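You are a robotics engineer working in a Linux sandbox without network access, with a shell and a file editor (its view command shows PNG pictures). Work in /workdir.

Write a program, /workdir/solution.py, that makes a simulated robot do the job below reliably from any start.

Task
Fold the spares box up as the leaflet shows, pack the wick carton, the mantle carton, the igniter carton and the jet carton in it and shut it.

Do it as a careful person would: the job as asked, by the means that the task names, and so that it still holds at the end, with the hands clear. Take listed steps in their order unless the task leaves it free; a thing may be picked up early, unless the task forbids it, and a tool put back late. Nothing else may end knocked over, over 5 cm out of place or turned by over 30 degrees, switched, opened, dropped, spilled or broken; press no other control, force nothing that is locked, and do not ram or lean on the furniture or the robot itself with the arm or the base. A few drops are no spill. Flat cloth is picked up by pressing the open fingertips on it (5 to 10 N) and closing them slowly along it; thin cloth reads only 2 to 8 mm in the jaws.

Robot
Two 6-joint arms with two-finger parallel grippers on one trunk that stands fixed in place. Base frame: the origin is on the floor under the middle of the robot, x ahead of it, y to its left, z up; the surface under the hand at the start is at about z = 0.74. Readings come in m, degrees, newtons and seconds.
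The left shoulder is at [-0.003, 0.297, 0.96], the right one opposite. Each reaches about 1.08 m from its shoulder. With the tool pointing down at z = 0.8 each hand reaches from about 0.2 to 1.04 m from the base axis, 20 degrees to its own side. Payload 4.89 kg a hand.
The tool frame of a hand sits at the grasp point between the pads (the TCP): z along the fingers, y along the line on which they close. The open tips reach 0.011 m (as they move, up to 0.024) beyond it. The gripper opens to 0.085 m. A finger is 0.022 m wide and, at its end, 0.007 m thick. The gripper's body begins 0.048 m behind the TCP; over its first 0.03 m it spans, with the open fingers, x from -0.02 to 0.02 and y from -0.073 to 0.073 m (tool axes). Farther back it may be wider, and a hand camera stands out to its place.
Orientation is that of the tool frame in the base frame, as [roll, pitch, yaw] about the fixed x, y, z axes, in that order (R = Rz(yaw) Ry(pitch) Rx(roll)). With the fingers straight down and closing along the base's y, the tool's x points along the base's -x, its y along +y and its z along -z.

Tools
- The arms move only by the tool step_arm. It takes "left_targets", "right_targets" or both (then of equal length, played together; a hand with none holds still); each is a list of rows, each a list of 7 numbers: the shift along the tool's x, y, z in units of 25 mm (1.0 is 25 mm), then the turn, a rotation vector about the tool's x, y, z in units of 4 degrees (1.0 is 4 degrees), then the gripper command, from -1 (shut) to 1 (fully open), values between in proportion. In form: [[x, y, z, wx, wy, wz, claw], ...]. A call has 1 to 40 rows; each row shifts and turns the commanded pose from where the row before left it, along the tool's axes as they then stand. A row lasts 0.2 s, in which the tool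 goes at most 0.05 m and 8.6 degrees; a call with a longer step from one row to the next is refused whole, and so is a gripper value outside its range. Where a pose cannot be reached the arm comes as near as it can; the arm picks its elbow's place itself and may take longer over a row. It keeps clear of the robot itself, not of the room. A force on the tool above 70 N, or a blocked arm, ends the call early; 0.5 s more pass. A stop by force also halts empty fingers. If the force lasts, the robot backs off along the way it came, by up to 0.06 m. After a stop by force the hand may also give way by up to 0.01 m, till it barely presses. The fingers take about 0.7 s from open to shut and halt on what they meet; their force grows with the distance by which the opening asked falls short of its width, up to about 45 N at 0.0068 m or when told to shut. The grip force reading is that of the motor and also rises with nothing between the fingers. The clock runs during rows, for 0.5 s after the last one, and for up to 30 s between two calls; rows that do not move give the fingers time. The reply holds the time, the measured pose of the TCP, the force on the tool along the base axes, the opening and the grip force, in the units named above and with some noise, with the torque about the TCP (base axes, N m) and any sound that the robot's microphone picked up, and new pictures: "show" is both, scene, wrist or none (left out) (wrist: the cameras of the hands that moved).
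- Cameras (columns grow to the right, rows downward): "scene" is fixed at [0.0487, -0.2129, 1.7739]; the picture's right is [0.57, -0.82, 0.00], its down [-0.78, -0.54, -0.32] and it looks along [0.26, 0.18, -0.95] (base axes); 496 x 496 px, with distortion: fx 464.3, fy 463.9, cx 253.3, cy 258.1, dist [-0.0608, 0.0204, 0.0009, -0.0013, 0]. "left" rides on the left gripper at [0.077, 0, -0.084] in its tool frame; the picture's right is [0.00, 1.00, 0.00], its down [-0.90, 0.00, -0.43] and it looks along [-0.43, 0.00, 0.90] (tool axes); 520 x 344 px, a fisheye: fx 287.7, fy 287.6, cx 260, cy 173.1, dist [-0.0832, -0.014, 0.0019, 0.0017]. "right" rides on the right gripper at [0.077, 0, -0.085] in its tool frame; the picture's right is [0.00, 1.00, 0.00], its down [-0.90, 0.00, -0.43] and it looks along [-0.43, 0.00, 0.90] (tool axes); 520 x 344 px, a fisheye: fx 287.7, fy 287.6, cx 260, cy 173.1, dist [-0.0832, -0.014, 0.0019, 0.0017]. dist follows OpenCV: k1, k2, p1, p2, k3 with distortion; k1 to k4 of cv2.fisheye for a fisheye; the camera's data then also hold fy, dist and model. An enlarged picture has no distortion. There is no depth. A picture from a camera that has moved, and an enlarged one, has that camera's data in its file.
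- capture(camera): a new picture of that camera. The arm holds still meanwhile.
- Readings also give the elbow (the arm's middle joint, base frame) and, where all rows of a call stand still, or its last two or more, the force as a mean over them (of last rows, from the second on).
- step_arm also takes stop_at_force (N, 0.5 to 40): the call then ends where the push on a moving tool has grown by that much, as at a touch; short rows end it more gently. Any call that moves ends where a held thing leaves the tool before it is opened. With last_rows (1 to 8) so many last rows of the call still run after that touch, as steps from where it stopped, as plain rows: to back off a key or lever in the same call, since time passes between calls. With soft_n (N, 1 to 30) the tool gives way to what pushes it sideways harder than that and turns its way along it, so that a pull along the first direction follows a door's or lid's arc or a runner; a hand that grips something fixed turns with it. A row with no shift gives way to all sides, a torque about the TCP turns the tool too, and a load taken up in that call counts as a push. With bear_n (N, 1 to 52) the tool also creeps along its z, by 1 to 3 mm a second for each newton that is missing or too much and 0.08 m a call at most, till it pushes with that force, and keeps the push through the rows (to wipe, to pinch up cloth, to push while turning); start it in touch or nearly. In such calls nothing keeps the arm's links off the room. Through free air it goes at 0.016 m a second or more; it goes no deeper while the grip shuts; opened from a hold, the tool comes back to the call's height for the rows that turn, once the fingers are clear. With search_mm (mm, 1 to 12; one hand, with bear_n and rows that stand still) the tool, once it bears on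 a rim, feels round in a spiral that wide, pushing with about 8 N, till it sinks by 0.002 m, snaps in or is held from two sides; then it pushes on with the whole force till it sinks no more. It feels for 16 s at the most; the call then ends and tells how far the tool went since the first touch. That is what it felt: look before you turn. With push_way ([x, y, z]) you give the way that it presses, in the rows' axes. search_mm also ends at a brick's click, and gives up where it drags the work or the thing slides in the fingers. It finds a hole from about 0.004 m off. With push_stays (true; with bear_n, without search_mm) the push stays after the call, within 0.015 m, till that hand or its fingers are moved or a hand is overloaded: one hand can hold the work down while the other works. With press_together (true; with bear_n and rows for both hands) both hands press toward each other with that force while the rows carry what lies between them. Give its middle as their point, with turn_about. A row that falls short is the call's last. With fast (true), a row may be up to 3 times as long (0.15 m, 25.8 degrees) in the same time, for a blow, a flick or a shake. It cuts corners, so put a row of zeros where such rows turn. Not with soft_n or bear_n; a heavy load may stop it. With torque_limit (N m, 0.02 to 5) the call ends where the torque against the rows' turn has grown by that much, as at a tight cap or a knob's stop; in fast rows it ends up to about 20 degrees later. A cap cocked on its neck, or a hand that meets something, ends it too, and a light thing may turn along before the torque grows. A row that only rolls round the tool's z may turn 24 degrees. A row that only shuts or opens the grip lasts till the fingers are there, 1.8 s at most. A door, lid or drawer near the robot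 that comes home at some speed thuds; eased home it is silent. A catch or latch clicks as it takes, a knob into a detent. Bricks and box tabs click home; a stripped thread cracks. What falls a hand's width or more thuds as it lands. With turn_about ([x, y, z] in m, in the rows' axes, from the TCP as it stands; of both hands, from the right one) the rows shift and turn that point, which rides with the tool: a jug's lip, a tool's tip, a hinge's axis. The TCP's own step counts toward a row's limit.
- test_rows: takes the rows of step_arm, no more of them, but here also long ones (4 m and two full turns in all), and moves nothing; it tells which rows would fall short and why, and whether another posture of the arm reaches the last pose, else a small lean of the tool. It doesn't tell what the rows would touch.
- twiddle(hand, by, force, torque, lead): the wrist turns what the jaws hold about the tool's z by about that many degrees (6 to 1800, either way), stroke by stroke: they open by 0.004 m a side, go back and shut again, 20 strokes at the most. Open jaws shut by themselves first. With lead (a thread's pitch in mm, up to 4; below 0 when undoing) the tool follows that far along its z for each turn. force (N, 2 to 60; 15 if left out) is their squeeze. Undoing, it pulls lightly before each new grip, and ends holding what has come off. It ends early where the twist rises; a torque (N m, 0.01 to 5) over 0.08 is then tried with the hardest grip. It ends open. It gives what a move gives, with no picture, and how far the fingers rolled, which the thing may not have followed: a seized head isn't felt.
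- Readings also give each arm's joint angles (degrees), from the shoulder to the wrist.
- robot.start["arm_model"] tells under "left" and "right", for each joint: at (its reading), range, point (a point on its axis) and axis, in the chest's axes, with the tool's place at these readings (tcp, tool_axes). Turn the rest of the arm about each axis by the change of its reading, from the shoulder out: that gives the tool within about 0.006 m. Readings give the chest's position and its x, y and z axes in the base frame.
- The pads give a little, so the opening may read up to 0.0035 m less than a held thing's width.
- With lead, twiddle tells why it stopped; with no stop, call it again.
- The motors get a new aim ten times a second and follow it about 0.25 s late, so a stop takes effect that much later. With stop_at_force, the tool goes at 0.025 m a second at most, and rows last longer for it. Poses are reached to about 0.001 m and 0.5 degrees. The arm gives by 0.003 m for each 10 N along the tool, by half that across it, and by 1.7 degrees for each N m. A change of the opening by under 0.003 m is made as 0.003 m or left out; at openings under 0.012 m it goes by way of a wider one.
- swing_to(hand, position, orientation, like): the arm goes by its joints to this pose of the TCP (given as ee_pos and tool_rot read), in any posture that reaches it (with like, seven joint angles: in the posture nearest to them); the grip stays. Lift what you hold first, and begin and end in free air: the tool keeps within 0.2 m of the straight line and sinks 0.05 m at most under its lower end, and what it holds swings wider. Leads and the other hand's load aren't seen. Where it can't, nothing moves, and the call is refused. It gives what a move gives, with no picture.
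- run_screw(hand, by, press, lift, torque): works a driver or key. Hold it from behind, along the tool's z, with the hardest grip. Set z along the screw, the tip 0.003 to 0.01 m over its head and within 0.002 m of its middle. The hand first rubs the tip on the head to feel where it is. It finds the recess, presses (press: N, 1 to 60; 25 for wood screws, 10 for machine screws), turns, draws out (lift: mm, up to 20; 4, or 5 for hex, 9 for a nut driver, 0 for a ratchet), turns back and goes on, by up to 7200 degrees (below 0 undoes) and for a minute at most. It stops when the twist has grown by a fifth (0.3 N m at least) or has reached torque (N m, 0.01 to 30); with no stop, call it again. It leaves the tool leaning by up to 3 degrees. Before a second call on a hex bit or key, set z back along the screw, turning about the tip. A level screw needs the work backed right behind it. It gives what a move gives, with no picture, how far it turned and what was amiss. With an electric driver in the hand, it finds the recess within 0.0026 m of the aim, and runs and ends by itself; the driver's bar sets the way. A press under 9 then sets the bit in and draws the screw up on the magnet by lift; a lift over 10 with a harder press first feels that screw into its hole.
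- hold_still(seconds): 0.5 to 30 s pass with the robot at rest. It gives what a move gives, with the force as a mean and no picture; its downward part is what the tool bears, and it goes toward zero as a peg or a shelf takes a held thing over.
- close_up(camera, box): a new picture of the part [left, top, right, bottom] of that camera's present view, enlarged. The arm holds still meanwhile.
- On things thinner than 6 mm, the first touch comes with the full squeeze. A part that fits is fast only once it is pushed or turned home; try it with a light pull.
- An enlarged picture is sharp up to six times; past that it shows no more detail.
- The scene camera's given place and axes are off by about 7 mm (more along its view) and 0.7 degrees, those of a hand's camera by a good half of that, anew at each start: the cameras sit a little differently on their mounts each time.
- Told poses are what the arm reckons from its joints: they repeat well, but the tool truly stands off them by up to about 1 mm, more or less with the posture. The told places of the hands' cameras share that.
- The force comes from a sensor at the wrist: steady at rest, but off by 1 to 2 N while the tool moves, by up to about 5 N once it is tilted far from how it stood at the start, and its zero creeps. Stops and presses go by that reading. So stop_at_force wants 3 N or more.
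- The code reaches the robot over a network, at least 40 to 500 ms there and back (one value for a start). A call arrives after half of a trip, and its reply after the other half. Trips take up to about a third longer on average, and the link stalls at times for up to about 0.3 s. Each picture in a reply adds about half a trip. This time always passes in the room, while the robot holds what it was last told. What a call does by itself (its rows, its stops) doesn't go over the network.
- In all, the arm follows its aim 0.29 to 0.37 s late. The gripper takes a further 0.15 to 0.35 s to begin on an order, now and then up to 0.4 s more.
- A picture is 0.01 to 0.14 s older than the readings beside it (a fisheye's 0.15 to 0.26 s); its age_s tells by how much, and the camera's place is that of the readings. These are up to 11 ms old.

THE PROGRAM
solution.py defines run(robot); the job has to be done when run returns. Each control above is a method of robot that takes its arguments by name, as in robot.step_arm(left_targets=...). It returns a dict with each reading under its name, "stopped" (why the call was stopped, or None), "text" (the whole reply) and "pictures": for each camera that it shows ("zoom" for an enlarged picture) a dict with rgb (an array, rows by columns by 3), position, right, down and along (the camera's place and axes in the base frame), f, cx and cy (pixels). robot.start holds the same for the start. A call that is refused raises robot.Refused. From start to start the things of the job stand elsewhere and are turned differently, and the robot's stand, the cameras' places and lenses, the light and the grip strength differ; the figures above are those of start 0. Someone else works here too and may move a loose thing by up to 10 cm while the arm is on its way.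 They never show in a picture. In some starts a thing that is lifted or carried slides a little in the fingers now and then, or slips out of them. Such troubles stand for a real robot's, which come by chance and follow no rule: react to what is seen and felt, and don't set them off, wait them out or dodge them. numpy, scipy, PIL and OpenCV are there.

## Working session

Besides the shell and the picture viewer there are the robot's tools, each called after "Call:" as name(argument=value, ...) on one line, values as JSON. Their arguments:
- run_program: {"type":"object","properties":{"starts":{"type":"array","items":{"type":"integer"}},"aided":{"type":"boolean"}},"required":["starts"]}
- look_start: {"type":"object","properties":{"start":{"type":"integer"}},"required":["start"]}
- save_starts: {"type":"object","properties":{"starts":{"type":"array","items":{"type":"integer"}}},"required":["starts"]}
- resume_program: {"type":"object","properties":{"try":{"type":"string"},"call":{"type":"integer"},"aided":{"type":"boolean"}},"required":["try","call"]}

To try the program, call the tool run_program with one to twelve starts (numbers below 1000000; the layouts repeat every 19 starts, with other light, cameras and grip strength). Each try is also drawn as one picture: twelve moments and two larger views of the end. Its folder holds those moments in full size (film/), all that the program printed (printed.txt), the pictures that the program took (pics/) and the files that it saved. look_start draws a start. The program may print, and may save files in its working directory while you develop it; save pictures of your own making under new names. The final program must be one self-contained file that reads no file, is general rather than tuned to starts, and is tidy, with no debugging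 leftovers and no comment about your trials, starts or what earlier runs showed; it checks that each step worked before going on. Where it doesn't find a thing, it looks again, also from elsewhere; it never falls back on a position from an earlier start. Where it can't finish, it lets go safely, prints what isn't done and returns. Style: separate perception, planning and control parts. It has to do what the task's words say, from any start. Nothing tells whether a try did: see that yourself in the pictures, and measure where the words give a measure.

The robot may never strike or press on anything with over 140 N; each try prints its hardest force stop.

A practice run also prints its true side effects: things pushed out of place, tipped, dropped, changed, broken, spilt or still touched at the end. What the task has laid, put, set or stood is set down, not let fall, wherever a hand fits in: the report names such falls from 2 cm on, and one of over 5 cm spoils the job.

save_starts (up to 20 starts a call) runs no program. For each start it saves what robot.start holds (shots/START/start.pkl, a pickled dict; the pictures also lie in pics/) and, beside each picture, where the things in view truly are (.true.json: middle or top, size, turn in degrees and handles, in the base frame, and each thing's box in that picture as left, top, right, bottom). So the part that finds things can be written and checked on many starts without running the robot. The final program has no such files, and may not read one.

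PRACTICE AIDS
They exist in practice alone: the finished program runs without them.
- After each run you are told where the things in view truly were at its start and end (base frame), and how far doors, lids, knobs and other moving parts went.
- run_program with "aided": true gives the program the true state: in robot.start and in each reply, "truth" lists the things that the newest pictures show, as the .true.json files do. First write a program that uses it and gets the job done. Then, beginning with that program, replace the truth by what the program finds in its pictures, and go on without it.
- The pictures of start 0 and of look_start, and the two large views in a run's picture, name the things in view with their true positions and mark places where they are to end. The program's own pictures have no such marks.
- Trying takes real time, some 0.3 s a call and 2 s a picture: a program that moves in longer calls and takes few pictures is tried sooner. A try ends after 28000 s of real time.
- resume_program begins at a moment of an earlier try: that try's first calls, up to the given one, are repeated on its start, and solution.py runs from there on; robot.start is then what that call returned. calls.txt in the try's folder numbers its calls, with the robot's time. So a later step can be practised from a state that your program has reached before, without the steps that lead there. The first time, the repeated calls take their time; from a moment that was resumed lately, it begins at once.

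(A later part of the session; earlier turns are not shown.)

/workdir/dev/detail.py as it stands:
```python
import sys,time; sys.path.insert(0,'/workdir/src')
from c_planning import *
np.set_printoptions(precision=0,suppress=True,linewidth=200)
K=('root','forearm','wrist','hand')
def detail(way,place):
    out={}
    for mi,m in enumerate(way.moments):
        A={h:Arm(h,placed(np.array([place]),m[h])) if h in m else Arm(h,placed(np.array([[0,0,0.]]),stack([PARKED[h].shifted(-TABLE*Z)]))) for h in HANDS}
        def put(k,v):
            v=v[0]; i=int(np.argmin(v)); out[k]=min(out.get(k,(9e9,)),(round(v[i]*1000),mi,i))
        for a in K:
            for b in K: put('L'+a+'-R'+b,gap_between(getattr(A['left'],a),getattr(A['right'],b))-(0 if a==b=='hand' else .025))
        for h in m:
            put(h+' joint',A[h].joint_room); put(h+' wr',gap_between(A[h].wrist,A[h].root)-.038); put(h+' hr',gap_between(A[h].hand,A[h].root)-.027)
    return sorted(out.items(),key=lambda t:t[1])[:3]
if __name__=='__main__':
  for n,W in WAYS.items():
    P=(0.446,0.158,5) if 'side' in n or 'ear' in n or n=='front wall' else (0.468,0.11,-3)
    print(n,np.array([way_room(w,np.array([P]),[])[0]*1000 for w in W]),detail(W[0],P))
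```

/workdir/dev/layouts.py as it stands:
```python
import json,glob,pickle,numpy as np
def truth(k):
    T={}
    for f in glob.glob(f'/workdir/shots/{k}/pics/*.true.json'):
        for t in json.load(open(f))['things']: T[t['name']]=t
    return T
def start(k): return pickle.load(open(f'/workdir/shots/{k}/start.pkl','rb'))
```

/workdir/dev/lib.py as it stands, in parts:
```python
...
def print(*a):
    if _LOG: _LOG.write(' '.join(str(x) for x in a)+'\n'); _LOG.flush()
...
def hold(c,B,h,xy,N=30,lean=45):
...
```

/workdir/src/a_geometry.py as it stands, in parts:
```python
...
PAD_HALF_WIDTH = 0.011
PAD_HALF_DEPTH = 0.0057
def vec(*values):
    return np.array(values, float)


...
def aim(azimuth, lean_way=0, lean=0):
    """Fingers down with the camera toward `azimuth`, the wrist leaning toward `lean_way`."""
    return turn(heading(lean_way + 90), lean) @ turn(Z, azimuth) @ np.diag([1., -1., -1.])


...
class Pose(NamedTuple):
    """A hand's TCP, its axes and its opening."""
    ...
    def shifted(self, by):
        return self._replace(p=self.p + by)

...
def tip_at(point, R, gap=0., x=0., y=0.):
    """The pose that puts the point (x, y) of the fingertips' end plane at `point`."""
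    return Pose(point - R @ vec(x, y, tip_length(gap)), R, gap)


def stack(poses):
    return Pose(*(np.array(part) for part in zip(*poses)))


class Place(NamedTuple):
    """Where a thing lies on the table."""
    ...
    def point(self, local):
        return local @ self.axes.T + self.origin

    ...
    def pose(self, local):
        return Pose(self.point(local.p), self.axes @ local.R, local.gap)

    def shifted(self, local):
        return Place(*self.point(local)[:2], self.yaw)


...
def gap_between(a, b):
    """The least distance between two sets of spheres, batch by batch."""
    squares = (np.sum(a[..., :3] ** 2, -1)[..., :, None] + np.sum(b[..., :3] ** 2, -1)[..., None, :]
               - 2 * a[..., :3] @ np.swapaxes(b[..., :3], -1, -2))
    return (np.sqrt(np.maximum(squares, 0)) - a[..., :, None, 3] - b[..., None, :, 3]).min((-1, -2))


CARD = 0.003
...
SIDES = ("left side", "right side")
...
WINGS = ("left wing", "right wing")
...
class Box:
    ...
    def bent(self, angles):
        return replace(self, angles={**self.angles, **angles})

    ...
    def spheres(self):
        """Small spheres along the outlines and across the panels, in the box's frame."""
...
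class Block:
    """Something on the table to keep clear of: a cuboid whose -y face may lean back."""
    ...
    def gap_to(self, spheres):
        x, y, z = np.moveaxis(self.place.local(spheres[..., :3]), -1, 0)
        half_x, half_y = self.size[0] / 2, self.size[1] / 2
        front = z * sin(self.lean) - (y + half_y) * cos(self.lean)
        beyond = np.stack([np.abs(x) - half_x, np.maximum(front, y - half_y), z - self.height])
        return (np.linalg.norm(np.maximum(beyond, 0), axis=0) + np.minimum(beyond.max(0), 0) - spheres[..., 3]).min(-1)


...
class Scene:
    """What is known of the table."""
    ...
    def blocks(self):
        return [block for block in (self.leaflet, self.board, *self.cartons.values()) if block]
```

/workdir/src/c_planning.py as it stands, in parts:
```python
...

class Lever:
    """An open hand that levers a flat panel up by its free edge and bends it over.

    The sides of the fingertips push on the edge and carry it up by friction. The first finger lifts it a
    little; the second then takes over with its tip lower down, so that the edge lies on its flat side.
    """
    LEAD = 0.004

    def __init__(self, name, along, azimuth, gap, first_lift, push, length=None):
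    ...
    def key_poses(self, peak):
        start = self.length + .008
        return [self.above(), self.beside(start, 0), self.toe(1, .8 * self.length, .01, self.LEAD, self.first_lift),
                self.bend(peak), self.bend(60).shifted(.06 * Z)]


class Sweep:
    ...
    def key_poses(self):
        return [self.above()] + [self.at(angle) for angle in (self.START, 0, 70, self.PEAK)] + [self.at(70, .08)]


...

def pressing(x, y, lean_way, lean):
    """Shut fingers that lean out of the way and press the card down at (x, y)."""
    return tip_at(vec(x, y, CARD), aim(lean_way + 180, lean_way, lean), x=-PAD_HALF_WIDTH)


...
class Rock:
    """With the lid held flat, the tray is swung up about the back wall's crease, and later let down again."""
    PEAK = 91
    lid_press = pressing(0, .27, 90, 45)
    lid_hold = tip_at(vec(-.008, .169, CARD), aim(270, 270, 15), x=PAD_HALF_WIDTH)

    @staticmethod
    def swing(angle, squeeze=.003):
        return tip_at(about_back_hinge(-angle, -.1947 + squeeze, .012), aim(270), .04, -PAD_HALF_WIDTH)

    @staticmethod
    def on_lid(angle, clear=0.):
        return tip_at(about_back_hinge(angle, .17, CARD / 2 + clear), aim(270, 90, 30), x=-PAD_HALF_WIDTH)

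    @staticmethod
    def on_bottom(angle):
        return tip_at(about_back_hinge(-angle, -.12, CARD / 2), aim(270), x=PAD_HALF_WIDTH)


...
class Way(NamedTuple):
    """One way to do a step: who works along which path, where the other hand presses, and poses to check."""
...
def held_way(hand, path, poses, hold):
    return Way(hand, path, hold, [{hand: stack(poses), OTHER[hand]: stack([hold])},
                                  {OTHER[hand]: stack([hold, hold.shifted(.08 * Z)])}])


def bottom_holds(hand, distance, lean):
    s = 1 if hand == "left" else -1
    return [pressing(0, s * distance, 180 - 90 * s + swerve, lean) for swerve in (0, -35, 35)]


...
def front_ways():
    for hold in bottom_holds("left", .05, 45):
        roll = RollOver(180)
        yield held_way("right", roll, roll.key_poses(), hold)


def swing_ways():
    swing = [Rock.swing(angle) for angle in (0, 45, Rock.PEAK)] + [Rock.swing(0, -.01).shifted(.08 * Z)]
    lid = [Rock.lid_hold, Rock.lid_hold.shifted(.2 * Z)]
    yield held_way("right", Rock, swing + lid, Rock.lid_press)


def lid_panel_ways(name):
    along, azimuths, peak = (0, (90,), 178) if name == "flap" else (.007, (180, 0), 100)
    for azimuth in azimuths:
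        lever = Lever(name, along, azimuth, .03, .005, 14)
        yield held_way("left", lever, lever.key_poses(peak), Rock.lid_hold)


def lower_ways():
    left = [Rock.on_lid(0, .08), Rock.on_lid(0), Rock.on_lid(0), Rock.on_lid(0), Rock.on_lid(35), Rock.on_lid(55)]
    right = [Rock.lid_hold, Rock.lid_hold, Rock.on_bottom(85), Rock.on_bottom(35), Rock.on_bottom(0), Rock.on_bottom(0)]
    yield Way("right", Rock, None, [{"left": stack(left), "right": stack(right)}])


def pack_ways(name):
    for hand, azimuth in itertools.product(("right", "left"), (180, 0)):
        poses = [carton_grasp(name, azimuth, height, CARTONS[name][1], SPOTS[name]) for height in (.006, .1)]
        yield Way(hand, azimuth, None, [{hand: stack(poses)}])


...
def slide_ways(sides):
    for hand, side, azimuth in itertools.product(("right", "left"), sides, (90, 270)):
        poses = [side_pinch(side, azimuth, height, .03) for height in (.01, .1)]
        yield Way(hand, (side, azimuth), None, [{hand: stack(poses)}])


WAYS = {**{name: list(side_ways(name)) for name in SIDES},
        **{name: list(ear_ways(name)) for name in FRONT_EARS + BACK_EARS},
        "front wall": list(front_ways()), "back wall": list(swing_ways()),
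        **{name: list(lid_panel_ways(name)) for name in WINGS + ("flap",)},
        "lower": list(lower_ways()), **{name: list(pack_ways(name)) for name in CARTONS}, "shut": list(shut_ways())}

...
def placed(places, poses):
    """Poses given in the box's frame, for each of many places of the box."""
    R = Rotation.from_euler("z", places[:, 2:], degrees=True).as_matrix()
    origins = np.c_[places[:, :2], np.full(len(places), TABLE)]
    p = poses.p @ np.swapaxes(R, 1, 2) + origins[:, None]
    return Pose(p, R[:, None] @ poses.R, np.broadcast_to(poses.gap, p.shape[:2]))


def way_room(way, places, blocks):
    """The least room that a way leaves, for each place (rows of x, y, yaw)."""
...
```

```bash
cd /workdir; cat >> dev/layouts.py <<'E'
EDGE=[.185,.254,.236,.227,.21,.224,.19,.272,.293,.245,.22,.185,.248,.19,.176,.23,.22,.224,.33]
def true_scene(k,T=None):
    from a_geometry import Scene,Box,Place,Block,CARTONS,LEAFLET_WIDTH,LEAFLET_DEPTH,LEAFLET_HEIGHT,LEAFLET_LEAN,BOARD_SIZE
    T=T or truth(k%19); P=lambda t:Place(*t['centre'][:2],t['yaw'])
    lf=T.get('spares box leaflet',{'centre':[.762,-.045],'yaw':-88})
    C={n:Block(P(T[n+' carton']),CARTONS[n],.028) for n in CARTONS if n+' carton' in T}
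    if 'spares board' in T: b=P(T['spares board'])
    else:
        c=np.array([x.place for x in C.values()]); b=Place(*((np.array(C['wick'].place[:2])+C['jet'].place[:2])/2),c[0,2])
    return Scene(Box(P(T['spares box'])),Block(P(lf),(LEAFLET_WIDTH,.193),LEAFLET_HEIGHT,LEAFLET_LEAN),Block(b,BOARD_SIZE,.011),C,EDGE[k%19])
E
cat > /tmp/a.py <<'E'
import sys,time; sys.path.insert(0,'/workdir/dev')
from detail import *
from layouts import *
box=Box(Place(0,0,0),rocked=True).bent({**dict.fromkeys(SIDES+FRONT_EARS+BACK_EARS+('front wall','wall top','inner wall'),90),'back wall':40,'left wing':55,'right wing':55})
S=box.spheres(); print(len(S)); S=S[S[:,2]>0.01]
def boxgap(p):
    a=Arm('right',Place(.45,.1,0).pose(p)); T=np.c_[Place(.45,.1,0).point(S[:,:3]),S[:,3]]
    return round(float(np.min(gap_between(np.concatenate([a.hand,a.wrist],-2),T)))*1000)
P=np.array([(0.468,0.11,-3),(0.42,0.1,-15),(0.4,0.15,-30),(0.36,0.15,-30),(0.52,0.13,0)])
for x,y,way,lean,az in [(-.008,.169,270,15,270),(-.05,.169,270,15,270),(-.05,.169,250,20,250),(-.04,.175,225,25,225),(-.02,.18,200,25,200),(-.02,.18,225,30,135),(.03,.169,270,15,270),(.03,.169,300,20,300),(0,.18,270,25,90),(0,.18,270,35,90),(-.03,.18,240,35,60),(-.03,.18,250,30,100)]:
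    H=tip_at(vec(x,y,CARD),aim(az,way,lean),x=PAD_HALF_WIDTH*np.sign(cos(az-way)+1e-6))
    o=f'{(x,y,way,lean,az)} box {boxgap(H)} '
    for n in WINGS+('flap',):
        L=Lever(n,0 if n=='flap' else .007,90 if n=='flap' else 180,.03,.005,14); w=held_way('left',L,L.key_poses(178 if n=='flap' else 100),H)
        o+=f' {way_room(w,P,[])*1000}'
    print(o,way_room(Way('right',0,0,[{'left':stack([Rock.lid_press]),'right':stack([H,H.shifted(.1*Z)])}]),P,[])*1000)
for n in WINGS:
  for az in(180,0):
    for sw in(90,55,125):
        L=Lever(n,-.013,az,.03,.005,14); w=held_way('right',L,L.key_poses(100),pressing(0,.27,sw,45)); print(n,az,sw,way_room(w,P,[])*1000,boxgap(stack(L.key_poses(100))))
E
python3 /tmp/a.py
```

```text
322
(-0.008, 0.169, 270, 15, 270) box 37  [ 8. 10. 31. 15. 31.] [ -6. -22. -47. -48.  -5.] [62. 53. 22. 19. 62.] [ 96. 103. 107.  95.  93.]
(-0.05, 0.169, 270, 15, 270) box 13  [-3. -3. -3. -3. -3.] [ -3. -15. -30. -30.  -1.] [52. 34.  4.  2. 57.] [ 96. 103.  78.  56.  93.]
(-0.05, 0.169, 250, 20, 250) box -7  [-11. -11. -11. -11. -11.] [25. 14.  3.  3. 26.] [62. 45. 19. 17. 66.] [96. 94. 53. 30. 93.]
(-0.04, 0.175, 225, 25, 225) box 6  [-37. -37. -37. -37. -37.] [38. 31. 27. 25. 39.] [50. 35. 15. 14. 54.] [86. 61. 26.  0. 93.]
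(-0.02, 0.18, 200, 25, 200) box 14  [-44. -44. -54. -56. -44.] [14. 11. 17. 17. 14.] [  8.  -6. -22. -23.  12.] [63. 46. 23.  1. 90.]
(-0.02, 0.18, 225, 30, 135) box -7  [-38. -38. -38. -38. -38.] [57. 48. 40. 31. 59.] [77. 61. 40. 31. 81.] [96. 79. 34. 10. 93.]
(0.03, 0.169, 270, 15, 270) box 31  [ 8. 10. 52. 15. 42.] [-10. -24. -49. -49. -10.] [73. 73. 46. 43. 73.] [ 96. 103. 113. 114.  76.]
(0.03, 0.169, 300, 20, 300) box -4  [ 8. 10. 52. 15. 42.] [-31. -31. -33. -33. -31.] [91. 87. 60. 57. 64.] [ 96. 103. 113. 115.  61.]
(0, 0.18, 270, 25, 90) box 16  [ 4.  4.  4. -0.  4.] [-63. -63. -63. -63. -63.] [23. 23.  4. -0. 23.] [62. 36.  4. -0. 71.]
(0, 0.18, 270, 35, 90) box -21  [ 8. 10.  3. -1. 40.] [-10. -10. -10. -10. -10.] [61. 35.  3. -1. 69.] [61. 35.  3. -1. 69.]
(-0.03, 0.18, 240, 35, 60) box -15  [-11. -11. -11. -11. -11.] [-6. -2. 21. 21.  3.] [-6. -2. 29. 32.  3.] [-6. -2. 29. 16.  3.]
(-0.03, 0.18, 250, 30, 100) box -10  [-56. -56. -56. -56. -56.] [53. 43. 18. 14. 53.] [46. 38. 18. 14. 48.] [74. 49. 18. 14. 84.]
left wing 180 90 [  3.   6. -13. -20.  37.] 1
left wing 180 55 [  5.  -7. -15. -31.  21.] 1
left wing 180 125 [-14. -10. -30. -34.   7.] 1
left wing 0 90 [ 14.   6.   0. -20.  35.] 1
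left wing 0 55 [  4.  -7. -15. -31.  20.] 1
left wing 0 125 [  7.   3.  -5. -11.  11.] 1
right wing 180 90 [-39.  -3. -15.   9. -84.] 1
right wing 180 55 [-39.  -3. -15.   9. -84.] 1
right wing 180 125 [-39.  -3. -15.   9. -84.] 1
right wing 0 90 [-26.  15.   8.  33. -73.] 1
right wing 0 55 [-26.  13.   8.  13. -73.] 1
right wing 0 125 [-26.  15.   8.  33. -73.] 1
```

```bash
cd /workdir; cat > /tmp/b.py <<'E'
exec(open('/tmp/a.py').read().split('for x,y,way')[0])
rng=np.random.default_rng(0); res={n:[] for n in WINGS+('flap',)}
P=np.array([(0.468,0.11,-3),(0.42,0.1,-15),(0.42,0.15,-30),(0.38,0.15,-30),(0.38,0.2,-45),(0.52,0.16,0)])
K={n:[(az,Lever(n,0 if n=='flap' else .012,az,.03,.005,14).key_poses(178 if n=='flap' else 100)) for az in ((90,) if n=='flap' else (180,0))] for n in res}
for i in range(1500):
    x,y,way,lean,az=rng.choice([-.05,-.035,-.02,0,.02,.04]),rng.choice([.175,.18]),rng.choice(np.arange(180,346,15)),rng.choice([10,15,20,25,30]),rng.choice(np.arange(90,346,15))
    H=tip_at(vec(x,y,CARD),aim(az,way,lean)); g=boxgap(H)
    if g<14: continue
    for n in res:
        r=np.max([way_room(held_way('left',0,k,H),P,[])*1000 for az_,k in K[n]],0)
        res[n].append((np.minimum(r,30).mean(),tuple(map(float,(x,y,way,lean,az))),g,r))
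for n in res:
    print(n)
    for r in sorted(res[n],key=lambda t:-t[0])[:7]: print('  ',*r[1:])
print('both'); 
for j in np.argsort([-min(a[0],b[0],c[0]) for a,b,c in zip(*res.values())])[:5]: print(res['flap'][j][1:3],*[res[n][j][3] for n in res])
E
python3 /tmp/b.py
```

```text
322
left wing
   (0.02, 0.18, 285.0, 15.0, 255.0) 31 [ 7. 11. 70. 36. 63. 38.]
   (-0.035, 0.18, 300.0, 25.0, 330.0) 18 [ 7. 11. 42. 36. 42. 38.]
   (0.02, 0.175, 300.0, 15.0, 330.0) 17 [ 7. 11. 73. 36. 76. 37.]
   (0.02, 0.18, 255.0, 20.0, 345.0) 23 [ 7. 11. 57. 36. 35. 38.]
   (-0.02, 0.18, 315.0, 25.0, 210.0) 21 [ 7. 11. 61. 36. 61. 38.]
   (0.02, 0.175, 255.0, 20.0, 240.0) 22 [ 7. 11. 61. 36. 36. 38.]
   (0.0, 0.18, 285.0, 20.0, 210.0) 24 [ 7. 11. 64. 36. 59. 38.]
right wing
   (-0.05, 0.18, 210.0, 20.0, 135.0) 16 [ 31.  27.  31.  31. -15.  29.]
   (-0.05, 0.18, 240.0, 20.0, 105.0) 17 [31. 22. 15. 15. -8. 28.]
   (-0.035, 0.175, 300.0, 30.0, 180.0) 15 [49. 34. 10.  9. -6. 45.]
   (-0.035, 0.175, 300.0, 30.0, 180.0) 15 [49. 34. 10.  9. -6. 45.]
   (-0.02, 0.18, 195.0, 25.0, 315.0) 14 [ 24.  23.  29.  29. -29.  23.]
   (-0.02, 0.18, 195.0, 25.0, 300.0) 14 [ 24.  23.  29.  29. -29.  23.]
   (-0.02, 0.18, 195.0, 25.0, 120.0) 14 [ 24.  23.  29.  29. -29.  23.]
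flap
   (-0.035, 0.18, 300.0, 25.0, 330.0) 18 [86. 82. 61. 59. 35. 85.]
   (0.02, 0.175, 270.0, 20.0, 165.0) 27 [89. 79. 61. 59. 34. 83.]
   (0.02, 0.175, 300.0, 15.0, 330.0) 17 [87. 81. 61. 59. 33. 37.]
   (-0.02, 0.18, 315.0, 25.0, 210.0) 21 [72. 72. 61. 59. 35. 47.]
   (0.02, 0.18, 285.0, 25.0, 255.0) 14 [102.  87.  61.  59.  35.  77.]
   (0.0, 0.18, 300.0, 30.0, 120.0) 22 [57. 57. 51. 49. 35. 57.]
   (-0.02, 0.18, 315.0, 30.0, 135.0) 30 [60. 57. 44. 43. 32. 51.]
both
((-0.035, 0.175, 300.0, 30.0, 180.0), 15) [ 7. 11. 40. 36. 40. 38.] [49. 34. 10.  9. -6. 45.] [92. 87. 61. 59. 35. 92.]
((-0.035, 0.175, 300.0, 30.0, 180.0), 15) [ 7. 11. 40. 36. 40. 38.] [49. 34. 10.  9. -6. 45.] [92. 87. 61. 59. 35. 92.]
((-0.035, 0.18, 300.0, 30.0, 240.0), 14) [ 7. 11. 34. 34. 34. 34.] [ 44.  29.   5.   5. -11.  40.] [102.  87.  61.  59.  35.  95.]
((-0.02, 0.18, 300.0, 30.0, 210.0), 18) [ 7. 11. 73. 36. 77. 38.] [ 42.  30.   4.   4. -15.  42.] [102.  87.  61.  59.  35.  86.]
((-0.02, 0.18, 300.0, 30.0, 240.0), 14) [ 7. 11. 61. 36. 61. 38.] [ 45.  30.   4.   4. -15.  42.] [102.  87.  61.  59.  35.  86.]
```

```bash
cd /workdir/src; python3 - <<'E'
s=open('c_planning.py').read()
s=s.replace('''def pressing(x, y, lean_way, lean):
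    """Shut fingers that lean out of the way and press the card down at (x, y)."""
    return tip_at(vec(x, y, CARD), aim(lean_way + 180, lean_way, lean), x=-PAD_HALF_WIDTH)
''','''def pressing(x, y, R):
    """Shut fingers that lean out of the way and press the card down at (x, y) with their lowest edge."""
    low = -np.sign(np.round(R[2], 2))
    return tip_at(vec(x, y, CARD), R, 0, low[0] * PAD_HALF_WIDTH, low[1] * PAD_HALF_DEPTH)
''')
s=s.replace('''    lid_press = pressing(0, .27, 90, 45)
    lid_hold = tip_at(vec(-.008, .169, CARD), aim(270, 270, 15), x=PAD_HALF_WIDTH)
''','''    lid_press = pressing(0, .27, aim(270, 90, 45))
    lid_holds = (pressing(-.03, .17, aim(180, 300, 30)), pressing(-.008, .169, aim(270, 270, 15)),
                 pressing(-.055, .175, aim(135, 210, 20)))
''')
s=s.replace('''    return [pressing(0, s * distance, 180 - 90 * s + swerve, lean) for swerve in (0, -35, 35)]
''','''    return [pressing(0, s * distance, aim(way + 180, way, lean)) for way in 180 - 90 * s + vec(0, -35, 35)]
''')
a=s.index('def swing_ways'); b=s.index('def pack_ways')
s=s[:a]+'''def rocked_ways():
    """The tray is swung up, the wings and the flap are creased and the tray is let down, all at one place."""
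    swing = [Rock.swing(angle) for angle in (0, 45, Rock.PEAK)] + [Rock.swing(0, -.01).shifted(.08 * Z)]
    for hold, *azimuths in itertools.product(Rock.lid_holds, (180, 0), (180, 0)):
        levers = {name: Lever(name, .012, azimuth, .03, .005, 14) for name, azimuth in zip(WINGS, azimuths)}
        levers["flap"] = Lever("flap", 0, 90, .03, .005, 14)
        left = [Rock.on_lid(0, .08), Rock.on_lid(0), Rock.on_lid(0), Rock.on_lid(0), Rock.on_lid(35), Rock.on_lid(55)]
        right = [hold, hold, Rock.on_bottom(85), Rock.on_bottom(35), Rock.on_bottom(0), Rock.on_bottom(0)]
        moments = [{"left": stack(lever.key_poses(PEAKS[name])), "right": stack([hold])} for name, lever in levers.items()]
        moments += [{"left": stack([Rock.lid_press]), "right": stack(swing + [hold, hold.shifted(.15 * Z)])},
                    {"left": stack(left), "right": stack(right)}]
        yield Way("left", levers, hold, moments)


'''+s[b:]
s=s.replace('''"front wall": list(front_ways()), "back wall": list(swing_ways()),
        **{name: list(lid_panel_ways(name)) for name in WINGS + ("flap",)},
        "lower": list(lower_ways()), **''','''"front wall": list(front_ways()), "lid panels": list(rocked_ways()),
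        **''')
s=s.replace('''class Lever:''','''PEAKS = {**dict.fromkeys(SIDES, 168), **dict.fromkeys(WINGS, 100), "flap": 178}


class Lever:''',1)
open('c_planning.py','w').write(s)
E
cat > /tmp/a.py <<'E'
import sys,time,pickle; sys.path.insert(0,'/workdir/dev')
from detail import *
from layouts import *
xs,ys,yaws=np.arange(.28,.63,.02),np.arange(-.025,.43,.025),np.arange(-70,31,10.)
G=np.array(list(itertools.product(xs,ys,yaws))); t=time.time(); R={}
for n,W in WAYS.items():
    R[n]=np.array([np.concatenate([way_room(w,G[i:i+200],[]) for i in range(0,len(G),200)]) for w in W]); print(n,(R[n]>.012).sum(1),(R[n].max(0)>.012).sum(),round(time.time()-t),flush=True)
pickle.dump((G,R),open('/tmp/maps.pkl','wb'))
for n in('lid panels','shut'):
    M=R[n].max(0).reshape(len(xs),len(ys),len(yaws)); print(n,'columns y from',ys[-1],'down; blocks yaw',yaws[1::2])
    for i in range(len(xs))[::-1]: print(f'{xs[i]:.2f}',' | '.join(''.join('#' if v>.02 else '+' if v>.008 else '.' if v>0 else ' ' for v in M[i,::-1,k]) for k in range(1,len(yaws),2)))
E
python3 /tmp/a.py
```

```text
left side [1622 1402    0 1496    0    0 1682    0 1990 1152    0    0] 2364 8
right side [2377    0    0 2261    0 1941 2458    0    0 1245 1378    0] 3685 17
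left front ear [1896 1828 1677 1422 1494 1195 1942 1824 1744] 2357 24
right front ear [2768 3068 2219 1932 2219 1427 2871 3156 2315] 3193 32
left back ear [1820 1477 2215 1579 1456 2041    0    0    0] 2551 39
right back ear [2539 2191 3106 2519 2193 3118    0    0    0] 3501 46
front wall [2459 2665 1984] 2806 49
lid panels [569  46 342  47   0  46   0   0   0   0   0   0] 575 59
igniter [2603 2581 3491 2654] 3598 59
wick [2921 2864 3511 2620] 3642 60
mantle [3255 3082 3611 2600] 3697 61
jet [3004 2917 3338 2524] 3452 62
shut [836] 836 64
lid panels columns y from 0.425 down; blocks yaw [-60. -40. -20.   0.  20.]
0.62                     |              ..+++. |             .+##### |            .+###### |           .########
0.60                     |             ...++++ |             +###### |            +####### |           +########
0.58                     |            ....++++ |            +####### |           .######## |          +#########
0.56                     |            ....++++ |           .######## |           +######## |         .+++#######
0.54                     |            ...+++++ |           +######## |          +######### |             .+#####
0.52                     |            ...+++++ |          .+######## |          +######### |              .+####
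0.50                   . |            ...++++# |          ++######## |         +++######## |                +...
0.48                   . |            ...++++# |         .+++####### |         .  ..++#### |                    
0.46                   . |            ...++++# |         ++++####### |                +### |                    
0.44                  .. |            ...++++# |        ..+++####### |                 .+# |                    
0.42                  .. |            ...+++## |        ..+++####### |                   + |                    
0.40                 ... |            ...+++## |        ..++++++#### |                   . |                    
0.38                 ... |            ..++++## |        .       .+## |                     |                    
0.36                 ... |            ..++++## |                  +# |                     |                    
0.34                .... |            ..+++### |                   . |                     |                    
0.32                ...+ |            ..+++### |                     |                     |                    
0.30               ....+ |            ..+++### |                     |                     |                    
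0.28                     |                .... |                     |                     |                    
shut columns y from 0.425 down; blocks yaw [-60. -40. -20.   0.  20.]
0.62                     |                     |                     |                     |      .++#########+.
0.60                     |                     |                     |                 .   |      .+###########+
0.58                     |                     |                     |                .++  |     .++############
0.56                     |                     |                     |               .++#+ |   ..++#############
0.54                     |                     |                     |              .++### |   .++##############
0.52                     |                     |                     |            ..++#### |   .+###############
0.50                     |                     |                     |       .....+++##### |   .+###############
0.48                     |                     |                     |        .++++####### |    .+##############
0.46                     |                     |           .         |        .++######### |    .+##############
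0.44                     |                     |            ..       |         .+######### |     .+#############
0.42                     |                     |             ..      |         .+######### |      +#############
0.40                     |                     |             ..... . |          .+######## |      .+############
0.38                     |                     |             .+++..+ |          .+######## |       +###########+
0.36                     |                     |              .+++++ |           +#######+ |       .+#########+ 
0.34                     |                     |              .+#### |           +#######. |        +#########. 
0.32                     |                     |              .+#### |           .#######. |        +########+  
0.30                     |                     |              .+++++ |           .######+  |         +#######.  
0.28                     |                     |                     |           .######+  |          +#####+   
```

```bash
cd /workdir; cat > /tmp/b.py <<'E'
import sys,time,pickle; sys.path.insert(0,'/workdir/dev')
from detail import *
from layouts import *
G,R=pickle.load(open('/tmp/maps.pkl','rb'))
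def world(places,S):
    p=placed(places,Pose(S[:,:3],np.eye(3)[None],0.)).p; return np.concatenate([p,np.broadcast_to(S[:,3:],p.shape[:2]+(1,))],-1)
def fits(box,places,sc):
    S=world(places,box.spheres()); r=np.min([b.gap_to(S) for b in sc.blocks()],0)-.008
    C=world(places,np.array([(x,y,0,0) for x in(-.09,.09) for y in(-.095,.32)]))
    return np.minimum(r,C[...,0].min(1)-sc.table_edge+.01)
tray=dict.fromkeys(SIDES+FRONT_EARS+BACK_EARS+('front wall','wall top','inner wall'),90)
for k in range(19):
    sc=true_scene(k); P=np.array([sc.box.place]); bl=sc.blocks()
    o=f'{k:2d} '
    for n in SIDES:
        r=[way_room(w,P,bl)[0]*1000 for w in WAYS[n]]; o+=f'{n[0]}:{max(r):4.0f}/{np.argmax(r):2d} '
    r=[[way_room(w,P,bl)[0]*1000 for w in slide_ways([n])] for n in SIDES]; o+=f'slide {np.max(r,1)}'
    for n,st in (('left side',{'right side':90}),('right side',{'left side':90}),('front wall',dict.fromkeys(SIDES+FRONT_EARS,90)),('lid panels',tray),('shut',{**tray,'back wall':30})):
        f=fits(sc.box.bent(st),G,sc); idx=np.flatnonzero((f>0)&(R[n].max(0)>0))
        if 'side' in n or 'front' in n: idx=idx[::5]
        best=np.zeros(len(idx))-1; wi=np.zeros(len(idx),int)
        for j,w in enumerate(WAYS[n]):
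            ii=np.flatnonzero(R[n][j][idx]>0)
            if len(ii): r=np.minimum(way_room(w,G[idx[ii]],bl if n!='shut' else bl[:2]),f[idx[ii]]); wi[ii[r>best[ii]]]=j; best[ii]=np.maximum(best[ii],r)
        b=np.argmax(best) if len(idx) else None
        o+=f' | {n[:7]} {(best>.008).sum():3d} '+(f'{best[b]*1000:3.0f} w{wi[b]} ({G[idx[b]][0]:.2f},{G[idx[b]][1]:.2f},{G[idx[b]][2]:3.0f})' if b is not None and n in('lid panels','shut') else '')
    print(o,flush=True)
E
python3 /tmp/b.py
```

```text
 0 l:  11/ 9 r:  19/ 6 slide [41. 79.] | left si 128  | right s 226  | front w 207  | lid pan  60  26 w0 (0.42,0.10,-20) | shut 225  55 w0 (0.48,0.30, 30)
 1 l:  51/ 1 r:  19/ 0 slide [114.  81.] | left si 172  | right s 194  | front w 208  | lid pan 159  42 w0 (0.48,0.08,-10) | shut 224  56 w0 (0.54,0.30, 30)
 2 l:  23/ 1 r:  43/ 3 slide [ 80. 122.] | left si 257  | right s 322  | front w 290  | lid pan 241  42 w0 (0.48,0.05,-10) | shut 381  76 w0 (0.54,0.25, 30)
 3 l:  57/ 1 r:  12/ 6 slide [127.  57.] | left si  91  | right s 134  | front w 140  | lid pan  39  27 w0 (0.48,0.18,-10) | shut 104  50 w0 (0.52,0.33, 30)
 4 l:  21/ 6 r:  43/ 3 slide [ 77. 109.] | left si 175  | right s 267  | front w 227  | lid pan 104  36 w0 (0.48,0.13,-10) | shut 307  80 w0 (0.52,0.23, 30)
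 5 l:   4/ 9 r:  20/ 9 slide [ 47. 130.] | left si 133  | right s 163  | front w 184  | lid pan 115  36 w0 (0.48,0.13,-10) | shut 225  56 w0 (0.42,0.15, 10)
 6 l:  17/ 9 r:  19/ 6 slide [47. 82.] | left si  38  | right s 106  | front w 111  | lid pan  10  15 w0 (0.42,0.18,-20) | shut 117  46 w0 (0.34,0.10,  0)
 7 l:  57/ 1 r:  21/ 9 slide [130. 109.] | left si 203  | right s 227  | front w 218  | lid pan 221  42 w0 (0.52,0.13,  0) | shut 261  57 w0 (0.56,0.28, 30)
 8 l:  57/ 8 r:   6/ 0 slide [130.  57.] | left si 122  | right s 100  | front w 133  | lid pan  89  42 w0 (0.52,0.13,  0) | shut 105  40 w0 (0.42,0.13,  0)
 9 l: -11/ 3 r:  21/ 3 slide [64. 92.] | left si  33  | right s  60  | front w  82  | lid pan  16  22 w0 (0.46,0.20,-10) | shut  63  39 w0 (0.42,0.18, 10)
10 l: -40/ 4 r:  43/ 3 slide [ 12. 118.] | left si  95  | right s 159  | front w 146  | lid pan  41  23 w2 (0.46,0.18,-10) | shut 136  52 w0 (0.50,0.30, 30)
11 l: -35/ 4 r:  19/ 6 slide [13. 77.] | left si  16  | right s  63  | front w  63  | lid pan   4  11 w0 (0.42,0.20,-20) | shut  23  25 w0 (0.32,0.15,  0)
12 l:  36/ 0 r:  31/ 3 slide [ 96. 101.] | left si 209  | right s 258  | front w 231  | lid pan 199  42 w0 (0.46,0.03,-10) | shut 281  64 w0 (0.54,0.25, 30)
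13 l:  19/ 6 r:  43/ 3 slide [ 47. 130.] | left si 200  | right s 319  | front w 263  | lid pan 169  41 w0 (0.48,0.10,-10) | shut 380  82 w0 (0.50,0.25, 30)
14 l: -46/ 4 r:  35/ 3 slide [12. 93.] | left si  28  | right s  86  | front w  60  | lid pan   4  11 w0 (0.42,0.20,-20) | shut  35  37 w0 (0.48,0.35, 30)
15 l:   2/ 3 r:  20/ 3 slide [55. 98.] | left si 103  | right s 159  | front w 155  | lid pan  75  36 w0 (0.48,0.13,-10) | shut 168  50 w0 (0.52,0.33, 30)
16 l:  -9/ 9 r:  19/ 6 slide [ 36. 130.] | left si  98  | right s 157  | front w 147  | lid pan  42  27 w0 (0.48,0.18,-10) | shut 140  52 w0 (0.50,0.30, 30)
17 l:  56/ 1 r:  57/10 slide [126. 130.] | left si 250  | right s 309  | front w 296  | lid pan 276  42 w0 (0.52,0.13,  0) | shut 406  69 w0 (0.54,0.25, 30)
18 l:  57/ 8 r:  19/ 6 slide [120.  71.] | left si 140  | right s 126  | front w 131  | lid pan 102  42 w0 (0.54,0.15,  0) | shut  90  42 w0 (0.60,0.30, 30)
```

```bash
cd /workdir; python3 - <<'E'
import cv2,numpy as np
ims=[cv2.imread(f'shots/{k}/pics/000_left.png') for k in (0,3,7,10,11,14)]
cv2.imwrite('v/a.png',np.vstack([np.hstack(ims[:3]),np.hstack(ims[3:])]))
E
cat shots/3/pics/000_left.json; python3 -c "
import pickle; s=pickle.load(open('/workdir/shots/3/start.pkl','rb')); print({k:(v.shape if k=='rgb' else v) for k,v in s['pictures']['left'].items()})"
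```

```text
{"position": [0.5233, 0.2381, 1.1398], "right": [-0.0003, 1.0, -0.0011], "down": [0.903, 0.0006, 0.4297], "along": [0.4297, -0.0008, -0.903], "f": 287.7, "cx": 260.0, "cy": 173.1, "fy": 287.6, "dist": [-0.0832, -0.014, 0.0019, 0.0017], "model": "fisheye", "age_s": 0.202}{'position': array([0.5233, 0.2381, 1.1398]), 'right': array([-3.0e-04,  1.0e+00, -1.1e-03]), 'down': array([9.030e-01, 6.000e-04, 4.297e-01]), 'along': array([ 4.297e-01, -8.000e-04, -9.030e-01]), 'f': 287.7, 'cx': 260.0, 'cy': 173.1, 'fy': 287.6, 'dist': array([-0.0832, -0.014 ,  0.0019,  0.0017]), 'model': 'fisheye', 'age_s': 0.202, 'rgb': (344, 520, 3)}
```

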